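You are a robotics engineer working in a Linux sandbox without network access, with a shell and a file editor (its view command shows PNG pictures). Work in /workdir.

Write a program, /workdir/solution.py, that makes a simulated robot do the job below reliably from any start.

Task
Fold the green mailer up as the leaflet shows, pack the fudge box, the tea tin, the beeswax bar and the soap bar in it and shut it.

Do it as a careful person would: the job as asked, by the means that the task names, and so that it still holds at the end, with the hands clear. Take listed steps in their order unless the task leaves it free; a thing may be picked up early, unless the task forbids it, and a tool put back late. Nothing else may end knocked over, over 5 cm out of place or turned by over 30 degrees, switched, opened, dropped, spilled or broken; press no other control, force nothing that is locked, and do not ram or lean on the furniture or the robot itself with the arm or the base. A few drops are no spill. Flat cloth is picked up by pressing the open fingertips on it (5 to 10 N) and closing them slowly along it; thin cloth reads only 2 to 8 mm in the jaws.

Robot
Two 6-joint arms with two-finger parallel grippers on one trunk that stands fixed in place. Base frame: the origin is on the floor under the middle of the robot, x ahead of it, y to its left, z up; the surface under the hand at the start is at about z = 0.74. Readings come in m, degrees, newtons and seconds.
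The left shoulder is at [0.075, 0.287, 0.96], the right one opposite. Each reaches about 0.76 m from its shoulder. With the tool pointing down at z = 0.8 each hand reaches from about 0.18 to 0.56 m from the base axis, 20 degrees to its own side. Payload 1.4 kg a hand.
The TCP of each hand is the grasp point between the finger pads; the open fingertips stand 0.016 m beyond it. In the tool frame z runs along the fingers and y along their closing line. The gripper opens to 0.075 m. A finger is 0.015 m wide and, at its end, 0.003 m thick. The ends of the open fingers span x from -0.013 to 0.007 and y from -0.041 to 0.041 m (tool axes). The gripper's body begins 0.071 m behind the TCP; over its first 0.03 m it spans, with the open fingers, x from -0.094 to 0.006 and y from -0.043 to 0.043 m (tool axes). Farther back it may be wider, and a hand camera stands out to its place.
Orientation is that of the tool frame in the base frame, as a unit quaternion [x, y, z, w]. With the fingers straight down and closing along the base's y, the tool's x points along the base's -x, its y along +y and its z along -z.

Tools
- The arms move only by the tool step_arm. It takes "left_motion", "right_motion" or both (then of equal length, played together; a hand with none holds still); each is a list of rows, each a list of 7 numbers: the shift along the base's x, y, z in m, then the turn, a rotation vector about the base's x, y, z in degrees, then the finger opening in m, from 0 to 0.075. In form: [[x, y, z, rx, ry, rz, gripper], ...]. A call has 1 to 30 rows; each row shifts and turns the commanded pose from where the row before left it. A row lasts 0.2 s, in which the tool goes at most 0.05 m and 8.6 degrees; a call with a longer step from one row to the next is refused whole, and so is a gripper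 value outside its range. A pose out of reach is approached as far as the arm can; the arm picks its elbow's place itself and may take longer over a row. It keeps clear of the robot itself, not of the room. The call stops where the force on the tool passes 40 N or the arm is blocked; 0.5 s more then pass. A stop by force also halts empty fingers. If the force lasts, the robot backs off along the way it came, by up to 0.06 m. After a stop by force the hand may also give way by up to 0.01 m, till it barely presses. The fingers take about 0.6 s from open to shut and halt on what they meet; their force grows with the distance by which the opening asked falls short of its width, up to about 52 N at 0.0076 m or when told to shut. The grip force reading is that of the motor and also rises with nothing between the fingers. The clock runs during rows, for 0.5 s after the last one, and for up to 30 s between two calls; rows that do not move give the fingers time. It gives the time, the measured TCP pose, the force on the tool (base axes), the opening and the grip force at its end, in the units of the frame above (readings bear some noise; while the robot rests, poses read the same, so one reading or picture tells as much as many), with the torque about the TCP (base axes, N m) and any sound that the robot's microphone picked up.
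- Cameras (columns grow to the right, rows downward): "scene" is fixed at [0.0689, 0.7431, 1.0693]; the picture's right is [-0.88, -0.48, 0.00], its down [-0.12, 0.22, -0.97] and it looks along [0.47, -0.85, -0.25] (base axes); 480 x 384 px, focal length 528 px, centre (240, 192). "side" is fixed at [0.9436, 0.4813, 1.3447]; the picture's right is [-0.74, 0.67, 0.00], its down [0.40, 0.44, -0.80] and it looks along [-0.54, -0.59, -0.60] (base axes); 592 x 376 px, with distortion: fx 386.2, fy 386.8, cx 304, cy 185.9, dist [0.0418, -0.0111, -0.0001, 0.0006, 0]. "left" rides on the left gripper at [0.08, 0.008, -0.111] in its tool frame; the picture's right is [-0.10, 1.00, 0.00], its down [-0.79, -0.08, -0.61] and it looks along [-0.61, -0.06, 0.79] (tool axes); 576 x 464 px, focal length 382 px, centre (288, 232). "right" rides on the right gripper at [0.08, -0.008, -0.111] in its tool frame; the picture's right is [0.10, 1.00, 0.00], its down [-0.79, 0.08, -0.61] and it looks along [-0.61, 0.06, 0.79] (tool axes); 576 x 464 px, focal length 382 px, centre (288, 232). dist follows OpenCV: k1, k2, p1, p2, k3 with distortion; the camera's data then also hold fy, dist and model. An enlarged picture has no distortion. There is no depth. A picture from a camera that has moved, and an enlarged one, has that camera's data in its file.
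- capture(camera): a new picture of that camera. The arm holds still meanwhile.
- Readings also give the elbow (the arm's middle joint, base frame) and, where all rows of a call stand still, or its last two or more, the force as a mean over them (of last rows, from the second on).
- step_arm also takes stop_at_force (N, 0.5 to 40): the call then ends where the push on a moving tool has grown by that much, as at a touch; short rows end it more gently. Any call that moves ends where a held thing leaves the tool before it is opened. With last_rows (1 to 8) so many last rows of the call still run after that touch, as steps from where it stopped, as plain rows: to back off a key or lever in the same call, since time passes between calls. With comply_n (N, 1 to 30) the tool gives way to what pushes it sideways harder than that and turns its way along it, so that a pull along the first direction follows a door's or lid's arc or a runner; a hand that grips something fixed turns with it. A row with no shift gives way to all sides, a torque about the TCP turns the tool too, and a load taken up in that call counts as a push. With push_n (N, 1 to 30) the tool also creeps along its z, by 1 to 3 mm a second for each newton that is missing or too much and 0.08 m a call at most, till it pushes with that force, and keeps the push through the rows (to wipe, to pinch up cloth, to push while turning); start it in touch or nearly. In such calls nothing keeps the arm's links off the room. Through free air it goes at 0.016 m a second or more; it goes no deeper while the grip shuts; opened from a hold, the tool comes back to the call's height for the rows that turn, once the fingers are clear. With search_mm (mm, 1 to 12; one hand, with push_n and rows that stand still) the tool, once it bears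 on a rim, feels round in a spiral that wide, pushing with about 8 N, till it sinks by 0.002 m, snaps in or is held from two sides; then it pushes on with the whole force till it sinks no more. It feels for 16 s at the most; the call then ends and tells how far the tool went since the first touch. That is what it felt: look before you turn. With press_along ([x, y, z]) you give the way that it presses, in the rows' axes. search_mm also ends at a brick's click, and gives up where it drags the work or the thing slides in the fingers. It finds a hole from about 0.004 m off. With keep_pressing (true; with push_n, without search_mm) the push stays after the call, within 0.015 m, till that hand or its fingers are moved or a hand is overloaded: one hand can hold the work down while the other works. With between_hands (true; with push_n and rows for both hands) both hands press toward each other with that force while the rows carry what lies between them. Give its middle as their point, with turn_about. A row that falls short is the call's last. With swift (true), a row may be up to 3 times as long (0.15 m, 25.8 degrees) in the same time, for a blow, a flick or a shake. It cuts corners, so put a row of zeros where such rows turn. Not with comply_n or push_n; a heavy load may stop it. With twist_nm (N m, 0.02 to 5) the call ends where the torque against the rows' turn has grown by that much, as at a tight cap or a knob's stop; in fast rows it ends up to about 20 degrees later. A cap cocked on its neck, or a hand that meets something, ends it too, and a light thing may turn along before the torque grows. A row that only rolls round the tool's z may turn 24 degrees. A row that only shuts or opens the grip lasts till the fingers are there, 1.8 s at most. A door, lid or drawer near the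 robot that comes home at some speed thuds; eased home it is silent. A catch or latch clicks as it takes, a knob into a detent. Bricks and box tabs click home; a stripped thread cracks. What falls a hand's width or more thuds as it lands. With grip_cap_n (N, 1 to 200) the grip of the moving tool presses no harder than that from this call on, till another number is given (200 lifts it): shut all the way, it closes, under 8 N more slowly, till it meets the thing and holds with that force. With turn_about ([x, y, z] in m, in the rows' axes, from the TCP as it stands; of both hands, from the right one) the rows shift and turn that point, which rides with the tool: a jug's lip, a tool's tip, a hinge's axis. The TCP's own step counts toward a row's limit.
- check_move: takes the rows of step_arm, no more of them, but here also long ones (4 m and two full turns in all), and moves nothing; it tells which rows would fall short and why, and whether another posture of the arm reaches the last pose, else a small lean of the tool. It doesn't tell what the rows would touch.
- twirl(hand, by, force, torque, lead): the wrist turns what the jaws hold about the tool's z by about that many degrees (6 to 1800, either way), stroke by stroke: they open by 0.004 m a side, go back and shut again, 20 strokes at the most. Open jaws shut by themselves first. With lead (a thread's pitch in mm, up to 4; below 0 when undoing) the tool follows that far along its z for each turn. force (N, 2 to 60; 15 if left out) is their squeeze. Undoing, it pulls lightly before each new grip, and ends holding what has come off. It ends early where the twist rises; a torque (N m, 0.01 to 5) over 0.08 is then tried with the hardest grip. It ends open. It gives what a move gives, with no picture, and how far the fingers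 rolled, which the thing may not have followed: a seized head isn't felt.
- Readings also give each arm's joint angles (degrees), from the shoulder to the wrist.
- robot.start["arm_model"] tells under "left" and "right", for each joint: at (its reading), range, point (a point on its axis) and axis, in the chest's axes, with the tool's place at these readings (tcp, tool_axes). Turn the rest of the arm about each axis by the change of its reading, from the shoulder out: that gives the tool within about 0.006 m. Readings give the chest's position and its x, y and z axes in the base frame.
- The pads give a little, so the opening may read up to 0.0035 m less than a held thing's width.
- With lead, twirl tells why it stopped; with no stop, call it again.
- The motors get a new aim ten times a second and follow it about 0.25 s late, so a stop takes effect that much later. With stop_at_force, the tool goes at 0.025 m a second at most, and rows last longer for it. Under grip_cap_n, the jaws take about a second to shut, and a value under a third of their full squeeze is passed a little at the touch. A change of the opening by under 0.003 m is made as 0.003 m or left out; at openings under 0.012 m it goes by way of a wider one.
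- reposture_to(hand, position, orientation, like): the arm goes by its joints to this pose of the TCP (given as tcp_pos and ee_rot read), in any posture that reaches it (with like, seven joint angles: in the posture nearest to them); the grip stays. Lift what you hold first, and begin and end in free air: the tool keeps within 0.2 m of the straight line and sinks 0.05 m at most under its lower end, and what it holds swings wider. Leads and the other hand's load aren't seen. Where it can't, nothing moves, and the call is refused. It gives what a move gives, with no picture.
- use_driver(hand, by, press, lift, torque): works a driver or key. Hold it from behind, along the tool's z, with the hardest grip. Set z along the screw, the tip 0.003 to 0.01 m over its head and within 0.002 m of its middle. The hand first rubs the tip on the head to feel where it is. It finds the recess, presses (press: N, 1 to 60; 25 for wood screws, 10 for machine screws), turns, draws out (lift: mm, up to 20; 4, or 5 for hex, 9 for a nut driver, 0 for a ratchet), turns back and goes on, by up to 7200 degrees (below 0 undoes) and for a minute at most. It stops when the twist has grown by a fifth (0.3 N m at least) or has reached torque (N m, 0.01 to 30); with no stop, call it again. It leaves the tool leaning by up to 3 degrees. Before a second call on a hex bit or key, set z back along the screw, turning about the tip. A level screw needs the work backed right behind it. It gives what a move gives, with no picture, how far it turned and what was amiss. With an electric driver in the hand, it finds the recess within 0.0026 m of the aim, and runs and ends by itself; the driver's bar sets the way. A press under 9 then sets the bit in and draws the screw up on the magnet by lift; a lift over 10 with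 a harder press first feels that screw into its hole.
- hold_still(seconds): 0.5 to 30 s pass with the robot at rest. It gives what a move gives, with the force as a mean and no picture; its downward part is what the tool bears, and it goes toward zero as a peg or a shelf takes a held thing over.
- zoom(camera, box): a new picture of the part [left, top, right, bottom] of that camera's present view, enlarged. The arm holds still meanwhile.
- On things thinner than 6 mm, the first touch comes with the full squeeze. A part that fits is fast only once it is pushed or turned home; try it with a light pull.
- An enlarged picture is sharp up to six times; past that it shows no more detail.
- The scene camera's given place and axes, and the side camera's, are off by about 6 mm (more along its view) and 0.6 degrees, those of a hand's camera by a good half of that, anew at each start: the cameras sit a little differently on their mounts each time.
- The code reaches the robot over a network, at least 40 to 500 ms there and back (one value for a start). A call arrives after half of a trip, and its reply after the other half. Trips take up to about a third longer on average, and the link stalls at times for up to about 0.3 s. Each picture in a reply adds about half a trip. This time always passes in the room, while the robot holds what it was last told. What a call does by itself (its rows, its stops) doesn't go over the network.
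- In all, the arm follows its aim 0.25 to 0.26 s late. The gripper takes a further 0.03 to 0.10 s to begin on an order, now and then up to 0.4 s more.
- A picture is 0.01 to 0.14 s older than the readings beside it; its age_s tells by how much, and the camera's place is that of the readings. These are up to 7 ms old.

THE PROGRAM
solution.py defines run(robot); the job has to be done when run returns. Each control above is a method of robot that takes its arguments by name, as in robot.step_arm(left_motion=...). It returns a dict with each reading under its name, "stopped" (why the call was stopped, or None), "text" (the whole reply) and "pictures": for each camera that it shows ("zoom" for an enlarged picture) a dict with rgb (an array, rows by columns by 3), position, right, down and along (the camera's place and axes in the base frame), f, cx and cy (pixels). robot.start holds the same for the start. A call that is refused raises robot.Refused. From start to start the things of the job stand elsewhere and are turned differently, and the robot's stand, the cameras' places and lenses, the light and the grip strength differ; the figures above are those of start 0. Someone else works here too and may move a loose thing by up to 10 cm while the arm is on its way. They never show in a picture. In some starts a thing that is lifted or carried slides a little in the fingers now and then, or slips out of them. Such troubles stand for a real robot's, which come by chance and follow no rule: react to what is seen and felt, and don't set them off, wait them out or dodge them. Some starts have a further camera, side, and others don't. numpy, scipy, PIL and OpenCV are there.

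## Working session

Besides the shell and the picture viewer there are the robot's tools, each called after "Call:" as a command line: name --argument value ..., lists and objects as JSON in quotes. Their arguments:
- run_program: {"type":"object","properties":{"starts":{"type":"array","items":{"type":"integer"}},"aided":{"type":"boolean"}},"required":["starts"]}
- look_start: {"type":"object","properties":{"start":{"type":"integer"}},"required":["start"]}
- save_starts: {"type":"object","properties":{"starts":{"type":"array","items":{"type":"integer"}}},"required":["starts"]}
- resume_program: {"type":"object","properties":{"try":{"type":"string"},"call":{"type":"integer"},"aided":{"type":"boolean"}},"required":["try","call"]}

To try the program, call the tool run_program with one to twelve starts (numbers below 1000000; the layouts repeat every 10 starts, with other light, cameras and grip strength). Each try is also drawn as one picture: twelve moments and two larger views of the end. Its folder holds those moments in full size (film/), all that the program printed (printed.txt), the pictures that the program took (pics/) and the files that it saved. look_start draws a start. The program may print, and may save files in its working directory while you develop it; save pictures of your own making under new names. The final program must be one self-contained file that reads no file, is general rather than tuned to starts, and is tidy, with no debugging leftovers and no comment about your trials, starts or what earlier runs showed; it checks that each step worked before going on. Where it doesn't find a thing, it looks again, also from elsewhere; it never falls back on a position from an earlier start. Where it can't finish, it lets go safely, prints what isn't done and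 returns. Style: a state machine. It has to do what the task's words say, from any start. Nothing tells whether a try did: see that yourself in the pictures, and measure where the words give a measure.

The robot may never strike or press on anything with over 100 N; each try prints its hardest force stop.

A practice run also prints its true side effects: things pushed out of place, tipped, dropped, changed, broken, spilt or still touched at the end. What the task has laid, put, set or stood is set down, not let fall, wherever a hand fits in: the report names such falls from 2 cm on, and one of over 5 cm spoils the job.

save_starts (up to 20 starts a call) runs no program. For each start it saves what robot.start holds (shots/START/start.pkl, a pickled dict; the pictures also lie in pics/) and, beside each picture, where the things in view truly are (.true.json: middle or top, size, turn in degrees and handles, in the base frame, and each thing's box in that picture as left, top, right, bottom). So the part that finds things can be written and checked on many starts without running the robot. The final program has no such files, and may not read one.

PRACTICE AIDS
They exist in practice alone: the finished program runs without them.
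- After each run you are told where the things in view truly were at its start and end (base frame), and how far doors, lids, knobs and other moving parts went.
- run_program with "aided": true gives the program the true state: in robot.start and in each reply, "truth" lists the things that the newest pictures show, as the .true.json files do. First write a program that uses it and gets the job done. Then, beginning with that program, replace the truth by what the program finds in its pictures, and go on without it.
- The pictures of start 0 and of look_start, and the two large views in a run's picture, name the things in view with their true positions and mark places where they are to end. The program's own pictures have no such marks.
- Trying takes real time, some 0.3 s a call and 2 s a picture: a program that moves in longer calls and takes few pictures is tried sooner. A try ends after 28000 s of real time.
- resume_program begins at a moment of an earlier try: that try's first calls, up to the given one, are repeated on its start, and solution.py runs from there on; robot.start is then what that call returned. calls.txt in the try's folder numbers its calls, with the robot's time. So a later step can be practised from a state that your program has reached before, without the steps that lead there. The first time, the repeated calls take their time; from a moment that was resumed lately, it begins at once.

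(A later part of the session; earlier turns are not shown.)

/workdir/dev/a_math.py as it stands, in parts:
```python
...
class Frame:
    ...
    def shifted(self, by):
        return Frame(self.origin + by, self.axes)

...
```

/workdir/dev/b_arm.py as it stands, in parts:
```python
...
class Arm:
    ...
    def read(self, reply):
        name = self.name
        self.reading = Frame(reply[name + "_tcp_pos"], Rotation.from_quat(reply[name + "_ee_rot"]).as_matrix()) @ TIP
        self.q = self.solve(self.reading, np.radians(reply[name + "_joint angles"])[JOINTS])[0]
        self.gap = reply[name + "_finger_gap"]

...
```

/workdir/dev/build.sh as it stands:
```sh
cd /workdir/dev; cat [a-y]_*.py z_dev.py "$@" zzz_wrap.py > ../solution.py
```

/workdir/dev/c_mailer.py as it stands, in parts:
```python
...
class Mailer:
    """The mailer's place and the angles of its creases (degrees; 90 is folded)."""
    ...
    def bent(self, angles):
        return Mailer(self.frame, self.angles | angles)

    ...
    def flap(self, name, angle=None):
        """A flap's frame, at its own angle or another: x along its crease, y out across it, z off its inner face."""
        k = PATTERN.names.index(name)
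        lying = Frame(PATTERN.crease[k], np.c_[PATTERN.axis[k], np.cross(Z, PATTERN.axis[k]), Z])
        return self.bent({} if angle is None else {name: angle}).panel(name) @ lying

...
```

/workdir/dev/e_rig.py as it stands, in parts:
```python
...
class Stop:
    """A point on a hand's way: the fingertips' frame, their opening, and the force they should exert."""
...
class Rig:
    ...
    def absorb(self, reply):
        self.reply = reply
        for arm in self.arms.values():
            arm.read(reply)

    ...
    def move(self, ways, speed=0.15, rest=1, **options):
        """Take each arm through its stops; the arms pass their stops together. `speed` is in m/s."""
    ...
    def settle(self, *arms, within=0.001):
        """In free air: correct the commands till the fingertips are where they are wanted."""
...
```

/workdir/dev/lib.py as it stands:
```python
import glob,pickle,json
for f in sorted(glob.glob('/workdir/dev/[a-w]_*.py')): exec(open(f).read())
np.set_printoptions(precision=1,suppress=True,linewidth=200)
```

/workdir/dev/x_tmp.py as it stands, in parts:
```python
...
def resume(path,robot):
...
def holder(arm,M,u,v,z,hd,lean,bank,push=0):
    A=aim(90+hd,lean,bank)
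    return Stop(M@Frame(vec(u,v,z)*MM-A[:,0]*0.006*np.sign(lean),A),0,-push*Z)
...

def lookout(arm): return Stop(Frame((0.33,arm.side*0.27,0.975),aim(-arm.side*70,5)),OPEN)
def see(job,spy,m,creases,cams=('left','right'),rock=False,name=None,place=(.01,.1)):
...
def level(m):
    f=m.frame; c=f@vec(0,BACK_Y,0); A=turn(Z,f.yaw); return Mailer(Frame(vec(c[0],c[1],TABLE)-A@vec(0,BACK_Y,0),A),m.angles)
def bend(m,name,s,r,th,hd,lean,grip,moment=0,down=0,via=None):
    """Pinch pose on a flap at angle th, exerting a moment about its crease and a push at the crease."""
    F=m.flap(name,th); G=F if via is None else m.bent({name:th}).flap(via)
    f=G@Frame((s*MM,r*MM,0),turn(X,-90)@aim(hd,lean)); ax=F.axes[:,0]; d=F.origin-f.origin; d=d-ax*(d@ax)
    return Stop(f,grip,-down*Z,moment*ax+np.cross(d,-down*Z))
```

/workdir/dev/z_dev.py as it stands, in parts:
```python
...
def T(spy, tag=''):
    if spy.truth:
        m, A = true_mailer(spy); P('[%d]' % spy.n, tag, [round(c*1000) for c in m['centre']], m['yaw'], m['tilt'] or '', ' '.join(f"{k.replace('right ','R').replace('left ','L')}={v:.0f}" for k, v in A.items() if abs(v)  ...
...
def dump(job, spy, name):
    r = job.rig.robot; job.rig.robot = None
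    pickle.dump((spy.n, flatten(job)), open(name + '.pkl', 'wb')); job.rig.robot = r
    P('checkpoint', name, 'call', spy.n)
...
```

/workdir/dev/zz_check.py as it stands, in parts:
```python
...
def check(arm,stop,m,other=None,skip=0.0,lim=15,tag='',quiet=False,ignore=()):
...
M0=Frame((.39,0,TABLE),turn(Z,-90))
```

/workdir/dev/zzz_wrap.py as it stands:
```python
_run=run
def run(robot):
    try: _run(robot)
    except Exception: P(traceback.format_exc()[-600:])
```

Call:
resume_program --try "038_start0" --call 132 --aided true

```text
start 0: the program ran to its end; ended at 316 s after 31 calls; force stops 0; side effects: none; picture: runs/039_start0/film.png
truly, at the start (base frame, m): green mailer middle [0.453, 0.0, 0.741], turned -147.0 degrees; fudge box middle [0.4, 0.282, 0.749], turned -10.0 degrees; green mailer inside top [0.455, -0.003, 0.743], turned -147.0 degrees; tea tin middle [0.587, 0.245, 0.749], turned 179.0 degrees; beeswax bar middle [0.386, -0.454, 0.748], turned -100.0 degrees; soap bar middle [0.293, -0.324, 0.749], turned 179.0 degrees; green mailer right back ear middle [0.393, -0.154, 0.741], turned to 0.0 degrees (shut 90.0, open 0.0); green mailer right lid wing middle [0.459, -0.23, 0.741], turned to 0.0 degrees (shut 90.0, open 0.0); green mailer right inner wall middle [0.278, -0.114, 0.741], turned to 0.0 degrees (shut 90.0, open 0.0); green mailer right wall top middle [0.306, -0.095, 0.741], turned to 0.0 degrees (shut 90.0, open 0.0); green mailer right front ear middle [0.287, 0.007, 0.741], turned to -0.0 degrees (shut 90.0, open 0.0); green mailer right outer wall middle [0.335, -0.076, 0.741], turned to 0.0 degrees (shut 90.0, open 0.0); green mailer front wall middle [0.399, 0.082, 0.741], turned to 0.0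 degrees (shut 90.0, open 0.0); green mailer back wall middle [0.506, -0.082, 0.741], turned to -0.0 degrees (shut 90.0, open 0.0); green mailer lid middle [0.559, -0.162, 0.741], turned to 0.0 degrees (shut 90.0, open 0.0); green mailer tuck flap middle [0.61, -0.24, 0.741], turned to -0.0 degrees (shut 90.0, open 0.0)
truly, at the end (base frame, m): green mailer middle [0.403, -0.054, 0.75], turned -88.0 degrees; fudge box middle [0.4, 0.282, 0.749], turned -10.0 degrees; green mailer inside top [0.407, -0.054, 0.751], turned -88.0 degrees; tea tin middle [0.587, 0.245, 0.749], turned 179.0 degrees; beeswax bar middle [0.386, -0.454, 0.748], turned -100.0 degrees; soap bar middle [0.289, -0.339, 0.749], turned 159.0 degrees; green mailer right front ear middle [0.331, -0.191, 0.788], turned to -0.4 degrees (shut 90.0, open 0.0); green mailer right inner wall middle [0.41, -0.263, 0.752], turned to 0.0 degrees (shut 90.0, open 0.0); green mailer right wall top middle [0.409, -0.228, 0.751], turned to -0.0 degrees (shut 90.0, open 0.0); green mailer right outer wall middle [0.408, -0.194, 0.751], turned to 0.7 degrees (shut 90.0, open 0.0); green mailer left inner wall middle [0.395, 0.155, 0.752], turned to -0.0 degrees (shut 90.0, open 0.0); green mailer left front ear middle [0.321, 0.078, 0.788], turned to 0.0 degrees (shut 90.0, open 0.0); green mailer left wall top middle [0.396, 0.121, 0.751], turned to -0.0 degrees (shut 90.0, open 0.0); green mailer front wall middle [0.326, -0.057, 0.789], turned to 61.8 degrees (shut 90.0, open 0.0); green mailer left outer wall middle [0.397, 0.086, 0.751], turned to 0.6 degrees (shut 90.0, open 0.0); green mailer right back ear middle [0.503, -0.185, 0.744], turned to 1.1 degrees (shut 90.0, open 0.0)
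truly, parts that move: green mailer right back ear turns from 90 (shut) to 0 (open) degrees: 0 at the start, 0 to 1.4 on the way, 1.1 at the end; green mailer right lid wing turns from 90 (shut) to 0 (open) degrees: 0 at the start, 0 to 0 on the way, 0 at the end; green mailer right inner wall turns from 90 (shut) to 0 (open) degrees: 0 at the start, 0 to 0 on the way, 0 at the end; green mailer right wall top turns from 90 (shut) to 0 (open) degrees: 0 at the start, 0 to 0 on the way, -0 at the end; green mailer right front ear turns from 90 (shut) to 0 (open) degrees: -0 at the start, -0.4 to -0 on the way, -0.4 at the end; green mailer right outer wall turns from 90 (shut) to 0 (open) degrees: 0 at the start, 0 to 1.9 on the way, 0.7 at the end; green mailer front wall turns from 90 (shut) to 0 (open) degrees: 0 at the start, 0 to 109.1 on the way, 61.8 at the end; green mailer back wall turns from 90 (shut) to 0 (open) degrees: -0 at the start, -0 to 35.5 on the way, 11.6 at the end
```

```bash
/workdir/log | cut -c1-220; cd /workdir/runs/039*; cat > /workdir/mont.py <<'EOF'
import sys
from PIL import Image
# mont.py out cols files...   (at most 1200 px wide)
out=sys.argv[1]; cols=int(sys.argv[2]); ims=[Image.open(f).convert('RGB') for f in sys.argv[3:]]
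w=max(i.width for i in ims); h=max(i.height for i in ims)
W=Image.new('RGB',(w*cols,h*((len(ims)+cols-1)//cols)))
for k,i in enumerate(ims): W.paste(i,((k%cols)*w,(k//cols)*h))
if W.width>1200: W=W.resize((1200,W.height*1200//W.width),Image.LANCZOS)
W.save(out)
EOF
python3 /workdir/mont.py /tmp/m.png 2 o_a_left.png o_a_scene.png o_b_*.png
```

```text
/workdir/runs/039_start0
see [394.7 -30.5 749.3] -87.9 tilt 7.6 [0.71, 0.74, 0.66] front=26(27) back=8 0.2s
[136]    true [393, -34, 751] -88.0 8 front=27
[137]  r at [  46.5 -106.6   75.7] miss [-0.2  2.3  0.7] r0 g50.0 F [-0.7 -0.4 -2.5] P [ 0.3 -0.5  1.5] [393, -34, 751] -88.0 8 front=27 back=9
[139]  r at [ 46.  -78.5  22.9] miss [-0.6  0.9 -1. ] r1 g50.0 F [-0.4  2.7 -2.1] P [ 1.  -2.9  3.4] [393, -34, 751] -88.0 8 front=27 back=9
[140]  r at [ 42.  -69.2  18.3] miss [-0.3 -4.8 -5.6] r2 g3.4 F [-1.  -0.1 -4.3] P [ 1.6 -2.3  2.1] [379, -40, 746] -89.0 4 front=55 back=9
[141] 100 r at [ 42.9 -64.8  17.6] miss [  7.9 -17.   -9.5] r4 g3.2 F [-1.3  5.1 -2.6] P [ 0.2  2.  -1.7] [380, -47, 745] -89.0 3 front=98 back=9
[142]  r at [ 44.2 -69.2  18.8] miss [11.  -9.4 -7. ] r3 g2.7 F [ 1.2 -2.8 -0.8] P [-0.9  0.6 -2.9] [378, -48, 746] -88.0 4 front=67 back=9
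[143]   rest r at [ 36.4 -65.7  24. ] miss [ 3.2 -4.9 -1.8] r1 g29.8 F [ 0.4 -0.7  2.2] P [-0.7  0.6 -2. ] [379, -48, 752] -88.0 9 front=50 back=9
[145] 108 r at [ 36.1 -63.8  27.5] miss [  0.3 -10.9   1.3] r1 g2.3 F [-0.3  6.  -8. ] P [ 0.   0.7 -6.3] [388, -45, 751] -88.0 8 front=100 Router=2 back=10
[146]  r at [ 36.5 -68.5  22.3] miss [ 5.6 -5.3 -4.5] r1 g2.1 F [ 1.8 -4.5  0.1] P [-0.  -0.  -1.6] [385, -50, 749] -88.0 6 front=73 back=10
[147]   rest r at [ 34.2 -67.7  23.9] miss [ 3.3 -3.5 -2.9] r1 g30.0 F [-0.6 -0.2  2.3] P [-0.1 -0.7  1. ] [386, -50, 753] -88.0 10 front=54 back=10
[149] 116 r at [ 32.9 -65.7  26.3] miss [-0.4 -3.6  1.4] r1 g2.3 F [-1.   6.8 -8.3] P [-0.3  0.  -6.7] [400, -46, 750] -87.0 8 front=107 back=12
[150]  r at [ 32.6 -67.8  22.1] miss [ 2.9 -1.2 -5.2] r1 g2.1 F [ 1.7 -4.6 -0.1] P [ 0.3 -0.9  0.4] [392, -51, 749] -88.0 6 front=80 back=11
[151]   rest r at [ 34.4 -70.2  24.1] miss [ 2.6 -1.1 -3.2] r0 g30.0 F [ 0.3 -1.1  2.2] P [ 0.2 -0.6  1.9] [395, -50, 752] -89.0 9 front=61 back=11
[153] 116 r at [ 32.7 -64.9  27.7] miss [ 1.2 -7.5  2.8] r1 g2.3 F [-2.2  7.2 -8.5] P [-0.4  0.3 -6.9] [396, -49, 751] -88.0 8 front=107 back=11
[154]  r at [ 32.4 -67.7  22.2] miss [ 4.8 -1.2 -5.2] r1 g2.1 F [ 0.9 -3.8 -0.1] P [ 0.  -1.1  0.3] [392, -53, 749] -88.0 6 front=80 back=11
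[155]   rest r at [ 31.6 -68.4  22.9] miss [ 3.9 -1.8 -4.4] r1 g30.0 F [ 0.4 -1.8  2.3] P [ 0.2 -1.1  2.8] [392, -53, 751] -88.0 8 front=63 back=11
[157] 124 r at [ 31.2 -62.5  37.4] miss [ 0.9 -4.3 14.4] r1 g2.3 F [ -1.2   6.8 -12.7] P [ -1.5  -1.2 -11.2] [400, -50, 757] -88.0 13 front=109 back=15
[158]  r at [ 30.6 -66.8  21.7] miss [ 4.1  1.  -5.6] r2 g2.1 F [ 2.3 -4.9  0.8] P [-0.4 -1.2  0.4] [397, -54, 748] -88.0 6 front=87 back=11
[159]   rest r at [ 30.  -72.6  23.3] miss [ 2.7  0.3 -4. ] r1 g30.0 F [-1.3 -1.2  2.1] P [-0.3 -1.   2.4] [402, -53, 750] -88.0 7 front=67 back=11
[160]  r at [ 29.  -69.1  90.1] miss [ 2.7  0.3 -1.1] r1 g30.0 F [0.3 0.5 2.3] P [-0.7 -0.3 -0.1] [403, -54, 750] -88.0 8 front=62 back=12
see [403.9 -49.  750.2] -87.9 tilt 7.7 [0.51, 0.59] front=85(62) back=11 0.1s
[163]    true [403, -54, 750] -88.0 8 front=62
checkpoint f call 163
```

View /tmp/m.png

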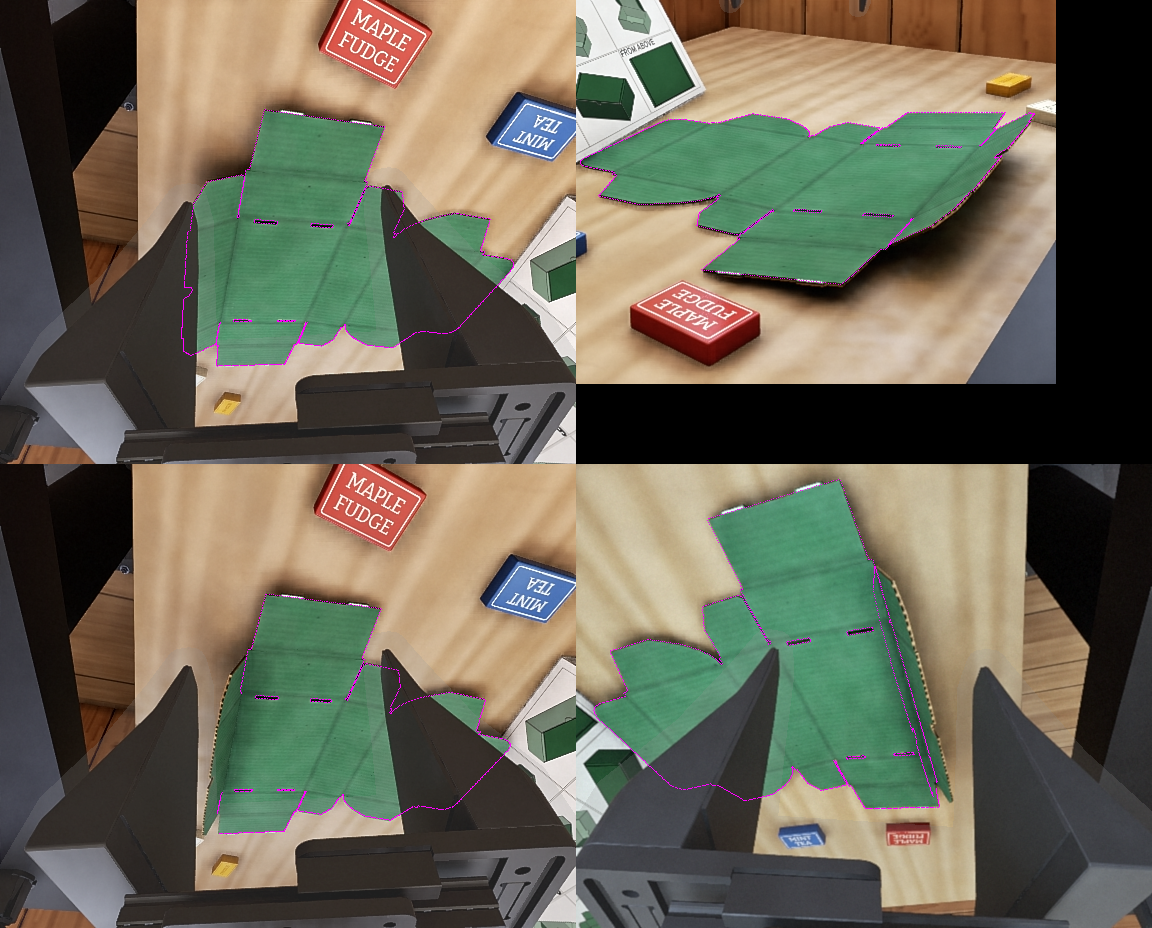

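```bash
cd /workdir/dev; cat > e6.py <<'EOF'
def run(robot):
    job,spy,rig,L,R,go=resume('039*/f',robot)
    m=level(job.mailer)
    pin=lambda th,r,g,**k:bend(m,'front',-45,r,th,0,20,g,**k)
    def wait(t):
        while t>0: rig.absorb(spy.hold_still(seconds=min(t,30))); t-=30
    go({R:[Stop(pin(68,90,.04).frame.shifted(.05*Z)),pin(68,90,.04)]},.2); rig.settle(R,within=.002)
    go({R:[pin(68,35,.04)]},.08)
    for t,rest in ((5,68),(10,72),(20,78),(40,82),(60,86)):
        rig.move({R:[pin(rest,35,.01),pin(rest,35,0)]},.08,rest=3)
        go({R:[pin(rest,27,0,down=5)]+[pin(th,27,0,moment=(th-rest+8)/57,down=14) for th in np.linspace(rest+5,105,4)]},.1,tag=t)
        wait(t); T(spy,'  held')
        rig.move({R:[pin(rest+10,27,0,moment=.2,down=8),pin(rest,30,0,down=2),pin(rest,35,0)]},.1)
        go({R:[pin(rest,35,.04)]},.1,rest=3,tag='  rest')
        wait(10); T(spy,'  later')
    go({R:[pin(90,90,.03)]},.1)
    rig.move({R:lookout(R)},.2,rest=2)
    m=see(job,spy,m.bent({'front':85}),{'front':15,'back':10},('left','right'),True,'b')
    dump(job,spy,'f')
EOF
sed -i 's/aim(-arm.side\*70,5)/aim(-arm.side*70,14)/' x_tmp.py; sh build.sh e6.py
```

```text
(no output)
```

Call:
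resume_program --try "039_start0" --call 163 --aided true

```text
start 0: the program ran to its end; ended at 567 s after 38 calls; force stops 0; side effects: none; picture: runs/040_start0/film.png
truly, at the start (base frame, m): green mailer middle [0.453, 0.0, 0.741], turned -147.0 degrees; fudge box middle [0.4, 0.282, 0.749], turned -10.0 degrees; green mailer inside top [0.455, -0.003, 0.743], turned -147.0 degrees; tea tin middle [0.587, 0.245, 0.749], turned 179.0 degrees; beeswax bar middle [0.386, -0.454, 0.748], turned -100.0 degrees; soap bar middle [0.293, -0.324, 0.749], turned 179.0 degrees; green mailer right back ear middle [0.393, -0.154, 0.741], turned to 0.0 degrees (shut 90.0, open 0.0); green mailer right lid wing middle [0.459, -0.23, 0.741], turned to 0.0 degrees (shut 90.0, open 0.0); green mailer right inner wall middle [0.278, -0.114, 0.741], turned to 0.0 degrees (shut 90.0, open 0.0); green mailer right wall top middle [0.306, -0.095, 0.741], turned to 0.0 degrees (shut 90.0, open 0.0); green mailer right front ear middle [0.287, 0.007, 0.741], turned to -0.0 degrees (shut 90.0, open 0.0); green mailer right outer wall middle [0.335, -0.076, 0.741], turned to 0.0 degrees (shut 90.0, open 0.0); green mailer front wall middle [0.399, 0.082, 0.741], turned to 0.0 degrees (shut 90.0, open 0.0); green mailer back wall middle [0.506, -0.082, 0.741], turned to -0.0 degrees (shut 90.0, open 0.0); green mailer lid middle [0.559, -0.162, 0.741], turned to 0.0 degrees (shut 90.0, open 0.0); green mailer tuck flap middle [0.61, -0.24, 0.741], turned to -0.0 degrees (shut 90.0, open 0.0)
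truly, at the end (base frame, m): green mailer middle [0.401, -0.071, 0.755], turned -88.0 degrees; fudge box middle [0.4, 0.282, 0.749], turned -10.0 degrees; green mailer inside top [0.405, -0.07, 0.756], turned -88.0 degrees; tea tin middle [0.587, 0.245, 0.749], turned 179.0 degrees; beeswax bar middle [0.386, -0.454, 0.748], turned -100.0 degrees; soap bar middle [0.289, -0.339, 0.749], turned 159.0 degrees; green mailer right front ear middle [0.333, -0.207, 0.798], turned to -0.3 degrees (shut 90.0, open 0.0); green mailer right inner wall middle [0.407, -0.28, 0.756], turned to -0.0 degrees (shut 90.0, open 0.0); green mailer right wall top middle [0.406, -0.245, 0.756], turned to -0.0 degrees (shut 90.0, open 0.0); green mailer right outer wall middle [0.405, -0.211, 0.756], turned to 0.5 degrees (shut 90.0, open 0.0); green mailer left inner wall middle [0.395, 0.139, 0.756], turned to -0.0 degrees (shut 90.0, open 0.0); green mailer front wall middle [0.329, -0.073, 0.8], turned to 65.2 degrees (shut 90.0, open 0.0); green mailer left front ear middle [0.325, 0.062, 0.799], turned to 0.0 degrees (shut 90.0, open 0.0); green mailer left wall top middle [0.396, 0.104, 0.756], turned to -0.0 degrees (shut 90.0, open 0.0); green mailer right back ear middle [0.5, -0.203, 0.742], turned to 1.0 degrees (shut 90.0, open 0.0); green mailer left outer wall middle [0.397, 0.069, 0.756], turned to 0.4 degrees (shut 90.0, open 0.0)
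truly, parts that move: green mailer right back ear turns from 90 (shut) to 0 (open) degrees: 0 at the start, 0 to 1.2 on the way, 1 at the end; green mailer right lid wing turns from 90 (shut) to 0 (open) degrees: 0 at the start, 0 to 0 on the way, 0 at the end; green mailer right inner wall turns from 90 (shut) to 0 (open) degrees: 0 at the start, 0 to 0 on the way, -0 at the end; green mailer right wall top turns from 90 (shut) to 0 (open) degrees: 0 at the start, 0 to 0 on the way, -0 at the end; green mailer right front ear turns from 90 (shut) to 0 (open) degrees: -0 at the start, -0.4 to -0 on the way, -0.3 at the end; green mailer right outer wall turns from 90 (shut) to 0 (open) degrees: 0 at the start, 0 to 1.7 on the way, 0.5 at the end; green mailer front wall turns from 90 (shut) to 0 (open) degrees: 0 at the start, 0 to 111 on the way, 65.2 at the end; green mailer back wall turns from 90 (shut) to 0 (open) degrees: -0 at the start, -0 to 15.2 on the way, 12 at the end
```

```bash
/workdir/log | cut -c1-220 | grep -v 'held still'
```

```text
/workdir/runs/040_start0
[164]  r at [  43.9 -102.1   84.8] miss [-1.2 -1.3 -0. ] r0 g39.9 F [-0.  -1.2 -3.3] P [-0.2 -0.2  0.1] [403, -54, 750] -88.0 8 front=62 back=12
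[165]  r at [ 45.2 -81.1  33.7] miss [ 0.1 -0.9 -0.2] r0 g39.9 F [ 0.4  0.7 -1.7] P [-0.1 -0.6  0.5] [403, -54, 750] -88.0 8 front=62 back=12
[167] 5 r at [ 44.8 -59.1  25.6] miss [ 1.4 -9.1 -1.9] r2 g2.1 F [  1.3   1.8 -12.8] P [  0.5   1.1 -12.4] [393, -56, 741] -88.0  front=107 back=11
[168]   held [393, -56, 741] -88.0  front=107 back=11
[170]   rest r at [ 47.  -77.3  31. ] miss [ 3.7 -4.2 -2.8] r1 g40.1 F [-0.7 -2.6  2.4] P [-0.2  0.5 -0.5] [396, -56, 752] -88.0 9 front=62 back=11
[171]   later [396, -56, 752] -88.0 9 front=62 back=11
[173] 10 r at [ 44.8 -61.1  16. ] miss [  7.3 -27.  -11.5] r6 g2.1 F [-2.2  3.9 -7.1] P [ 1.4  4.  -6.7] [378, -63, 741] -89.0  front=111 back=11
[174]   held [378, -63, 741] -89.0  front=111 back=11
[176]   rest r at [ 45.  -70.6  35.4] miss [ 5.6 -2.8  0.8] r1 g40.1 F [ 1.5 -2.   1.1] P [-1.5  1.9 -4.4] [393, -60, 754] -88.0 10 front=65 back=10
[177]   later [393, -60, 754] -88.0 10 front=65 back=10
[179] 20 r at [ 38.6 -62.7  14.1] miss [  7.7 -26.1 -13.4] r5 g2.1 F [-1.6  4.5 -7. ] P [ 1.4  3.6 -5.5] [380, -69, 741] -88.0  front=110 back=10
[180]   held [380, -69, 741] -88.0  front=110 back=10
[182]   rest r at [ 39.8 -70.2  31.8] miss [ 5.4 -6.1 -3.8] r2 g40.1 F [ 0.1 -0.6  2.8] P [-0.7  0.1  0.3] [393, -65, 752] -88.0 9 front=65 back=10
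[183]   later [393, -65, 752] -88.0 9 front=65 back=10
[185] 40 r at [ 35.2 -63.3  13.1] miss [  9.5 -24.9 -14.4] r5 g2.1 F [-1.3  4.6 -6.2] P [ 1.   3.4 -5.1] [382, -74, 741] -88.0  front=110 back=8
[187]   held [382, -74, 741] -88.0  front=110 back=8
[189]   rest r at [ 34.7 -65.2  34.5] miss [ 4.4 -0.7 -1.5] r1 g40.1 F [ 0.7 -2.8  1.7] P [-0.5 -0.3  0. ] [396, -69, 752] -88.0 9 front=65 back=10
[190]   later [396, -69, 752] -88.0 9 front=65 back=10
[192] 60 r at [ 32.7 -63.4  14.6] miss [  6.1 -18.  -12.9] r3 g2.1 F [-1.9  5.1 -7. ] P [ 1.3  2.4 -6. ] [389, -73, 741] -88.0  front=109 back=8
[194]   held [389, -73, 741] -88.0  front=109 back=8
[196]   rest r at [ 34.4 -68.   34.9] miss [ 5.3 -2.  -1.5] r1 g40.1 F [ 0.5 -0.9  1.7] P [-0.9  0.3 -0.7] [400, -70, 752] -88.0 9 front=65 back=10
[197]   later [400, -70, 752] -88.0 9 front=65 back=10
[198]  r at [ 29.3 -66.8  89.6] miss [ 1.2 -2.2 -1.8] r0 g30.0 F [0.7 1.5 1.4] P [-0.1 -0.1  0.4] [401, -71, 756] -88.0 12 front=65 back=12
see [401.7 -68.2 755.5] -88.5 tilt 11.2 [0.44, 0.55] floor=-4 front=85(65) back=12 0.1s
[201]    true [401, -71, 755] -88.0 12 front=65
checkpoint f call 201
```

```bash
cat > /tmp/p3.py <<'EOF'
exec(open('/workdir/dev/zz_check.py').read())
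m=Mailer(M0)
def row(f,ths,skip=.06):
    out=[]
    for th in ths:
        mm,st=f(th); sl,body,table,_,near=check(R,st,mm,skip=skip,quiet=True,lim=10)
        out.append(f"{th}:{sl:.0f}/{min(body,table):.0f}"+(f"[{near[0][0]} {near[0][1][-6:]} {near[0][2]}]" if near else ''))
    return ' '.join(out)
print('front')
for u in (0,45,80):
  for hd,lean in ((0,10),(0,25),(0,40),(0,55)):
    print(u,hd,lean,row(lambda th:(m.bent({'front':th}),bend(m,'front',-u,28,th,hd,lean,.003,moment=.8,down=13)),(55,90,115,125,135)))
print('back by ear'); mf=m.bent({'front':85}); F=m.flap('right back ear'); print(F.origin*1000,F.axes)
for hd,lean in ((0,-30),(0,-50),(0,-15),(180,0),(180,15),(180,30),(180,45),(180,60)):
    f=lambda th:(mf.bent({'back':th}),bend(mf,'back',135,30,th,hd,lean,.003,moment=.8,down=13))
    print(hd,lean,row(f,(35,50,65,90,115,135)))
EOF
python3 /tmp/p3.py
```

```text
front
0 0 10 55:47/35 90:47/101 115:12/70 125:-60/54 135:-141/36
0 0 25 55:32/26 90:60/86 115:32/63 125:15/48 135:-53/31
0 0 40 55:21/23[-1 nt ear cam] 90:47/47[-1 nt ear cam] 115:42/32[-1 nt ear cam] 125:34/25[-1 nt ear cam] 135:18/16[-1 nt ear cam]
0 0 55 55:13/-9[-1 nt ear cam] 90:37/6[-1 nt ear cam] 115:31/-5[-1 nt ear cam] 125:26/-9[-1 nt ear cam] 135:22/-12[-1 nt ear cam]
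45 0 10 55:36/35 90:52/101 115:23/70 125:6/54 135:-150/36
45 0 25 55:22/26 90:52/86 115:37/63 125:21/48 135:3/31
45 0 40 55:13/23[7 front finger] 90:41/47[7 front finger] 115:42/32[7 front finger] 125:36/25[7 front finger] 135:20/16[7 front finger]
45 0 55 55:8/-9[0 front finger] 90:33/6[0 front finger] 115:30/-5[-1  inner cam] 125:26/-9[-1  inner cam] 135:23/-12[-1  inner cam]
80 0 10 55:29/35 90:54/101 115:25/70 125:9/54 135:-116/36
80 0 25 55:15/26 90:47/86 115:36/63 125:21/48 135:4/31
80 0 40 55:7/23 90:38/47 115:42/32 125:33/25 135:16/16
80 0 55 55:6/-9[0 nt ear finger] 90:31/6[0 nt ear finger] 115:29/-5[0 nt ear finger] 125:27/-9[0 nt ear finger] 135:25/-12[-1  inner cam]
back by ear
[ 390.  -105.3  741.4] [[-1.  0.  0.]
 [-0. -1.  0.]
 [ 0.  0.  1.]]
0 -30 35:-200/-13[-1 t wing cam] 50:-156/5[-1 t wing cam] 65:9/22[-1 t wing cam] 90:22/48[-1 t wing cam] 115:22/22[-1 t wing cam] 135:22/-1[-1 t wing cam]
0 -50 35:-208/-37[8  inner finger] 50:-81/-28[7  inner finger] 65:18/-16[7  inner finger] 90:29/5[4  inner finger] 115:29/-16[-1  inner rail] 135:29/-31[-1  inner rail]
0 -15 35:-211/4[-1 lid cam] 50:-160/28[-1 lid cam] 65:-2/50[-1 lid cam] 90:17/78[-1 lid cam] 115:16/50[-1 lid cam] 135:17/20[-1 lid cam]
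180 0 35:-209/20[-2 tuck j5] 50:-176/49[-30 tuck j5] 65:-117/75[-34 tuck wrist] 90:29/105[-33 tuck wrist] 115:58/75[-33 tuck wrist] 135:40/40[-33 tuck wrist]
180 15 35:-212/18[-1 lid rail] 50:-165/45[-1 lid rail] 65:-146/70[-1 lid rail] 90:40/101[-1 lid rail] 115:48/70[-1 lid rail] 135:29/36[-1 lid rail]
180 30 35:-203/12[-1 lid rail] 50:-107/38[-1 lid rail] 65:-9/58[-1 lid rail] 90:44/75[-1 lid rail] 115:42/58[-1 lid rail] 135:24/30[-1 lid rail]
180 45 35:-214/1[-1 t wing rail] 50:-166/12[-1 t wing rail] 65:4/22[-1 t wing rail] 90:38/35[-1 t wing rail] 115:40/22[-1 t wing rail] 135:24/8[-1 t wing rail]
180 60 35:-187/-22[0 t wing rail] 50:-113/-19[0 t wing rail] 65:13/-15[0 t wing rail] 90:28/-6[0 t wing rail] 115:30/-15[0 t wing rail] 135:29/-20[0 t wing rail]
```

```bash
cat >> /workdir/dev/zz_check.py <<'EOF'
def margin(arm,stop,m,other=None,skip=.02,ignore=(),slackw=1.5,otherm=15,lim=30):
    sl,body,table,od,near=check(arm,stop,m,other,skip=skip,lim=lim,quiet=True,ignore=ignore)
    return min([sl*slackw,body,table,od-otherm,lim]+[n[0] for n in near[:1]])
def opt(f,lo,hi,n=400,seed=0,x0=None):
    rng=np.random.default_rng(seed); lo,hi=np.array(lo,float),np.array(hi,float)
    pop=[(f(*x),tuple(x)) for x in list(rng.uniform(lo,hi,(n//3,len(lo))))+([np.array(x0,float)] if x0 is not None else [])]
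    for k in range(n-n//3):
        pop.sort(reverse=True); x=np.clip(np.array(pop[int(rng.integers(4))][1])+rng.normal(0,1,len(lo))*(hi-lo)*.13*(1.15-k/(n-n//3)),lo,hi); pop.append((f(*x),tuple(x)))
    s,x=max(pop); return round(s,1),[int(round(v)) for v in x]
EOF
cat > /tmp/p3.py <<'EOF'
exec(open('/workdir/dev/zz_check.py').read())
for th in (95,105,112):
  for front in (84,):
    mm=Mailer(M0).bent({'front':front,'back':th,'lid':12})
    f=lambda u,v,hd,lean,bank:margin(L,holder(L,M0,u,v,3,hd,lean,bank,28),mm,ignore=('floor',))
    for rng_ in (((-70,-15,-130,-30,-40),(30,40,-50,45,45)),((-70,-15,-50,0,-40),(30,40,60,50,45))):
        s,x=opt(f,*rng_); print(th,front,s,x,end=' '); check(L,holder(L,M0,x[0],x[1],3,*x[2:],28),mm,skip=.02,lim=25,ignore=('floor',))
EOF
time python3 /tmp/p3.py
```

```text
95 84 10 [-16, 38, -98, -18, 33]            slack    35 body  130 table   11 other   99  9:front/rail 12:lid/rail 17:right wing/rail 18:back/rail 18:right front ear/rail 22:right back ear/rail 25:tuck/l4
95 84 10 [26, -6, -4, 39, -5]            slack    57 body   48 table   24 other   99  11:front/rail 11:lid/rail 22:tuck/j5
105 84 1 [28, 39, -85, 10, 41]            slack    51 body  108 table   25 other   99  0:right front ear/rail 0:tuck/l4 1:front/rail 2:right wing/rail 3:lid/rail 23:left front ear/cam
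105 84 -1 [30, 40, 55, 5, 0]            slack    10 body  184 table   77 other   99  -1:back/finger -1:lid/rail -1:right wing/cam 24:left wing/rail
112 84 -1 [30, 40, -50, 29, -18]            slack    37 body  166 table   43 other   99  -1:back/finger -1:lid/rail 12:front/cam 20:left wing/cam 24:left front ear/cam
112 84 -1 [30, 40, 60, 3, -2]            slack    17 body  190 table   75 other   99  -1:back/finger -1:lid/finger -1:right wing/cam 19:left wing/rail 20:tuck/cam
real	0m14.003s
user	0m14.031s
sys	0m0.076s
```

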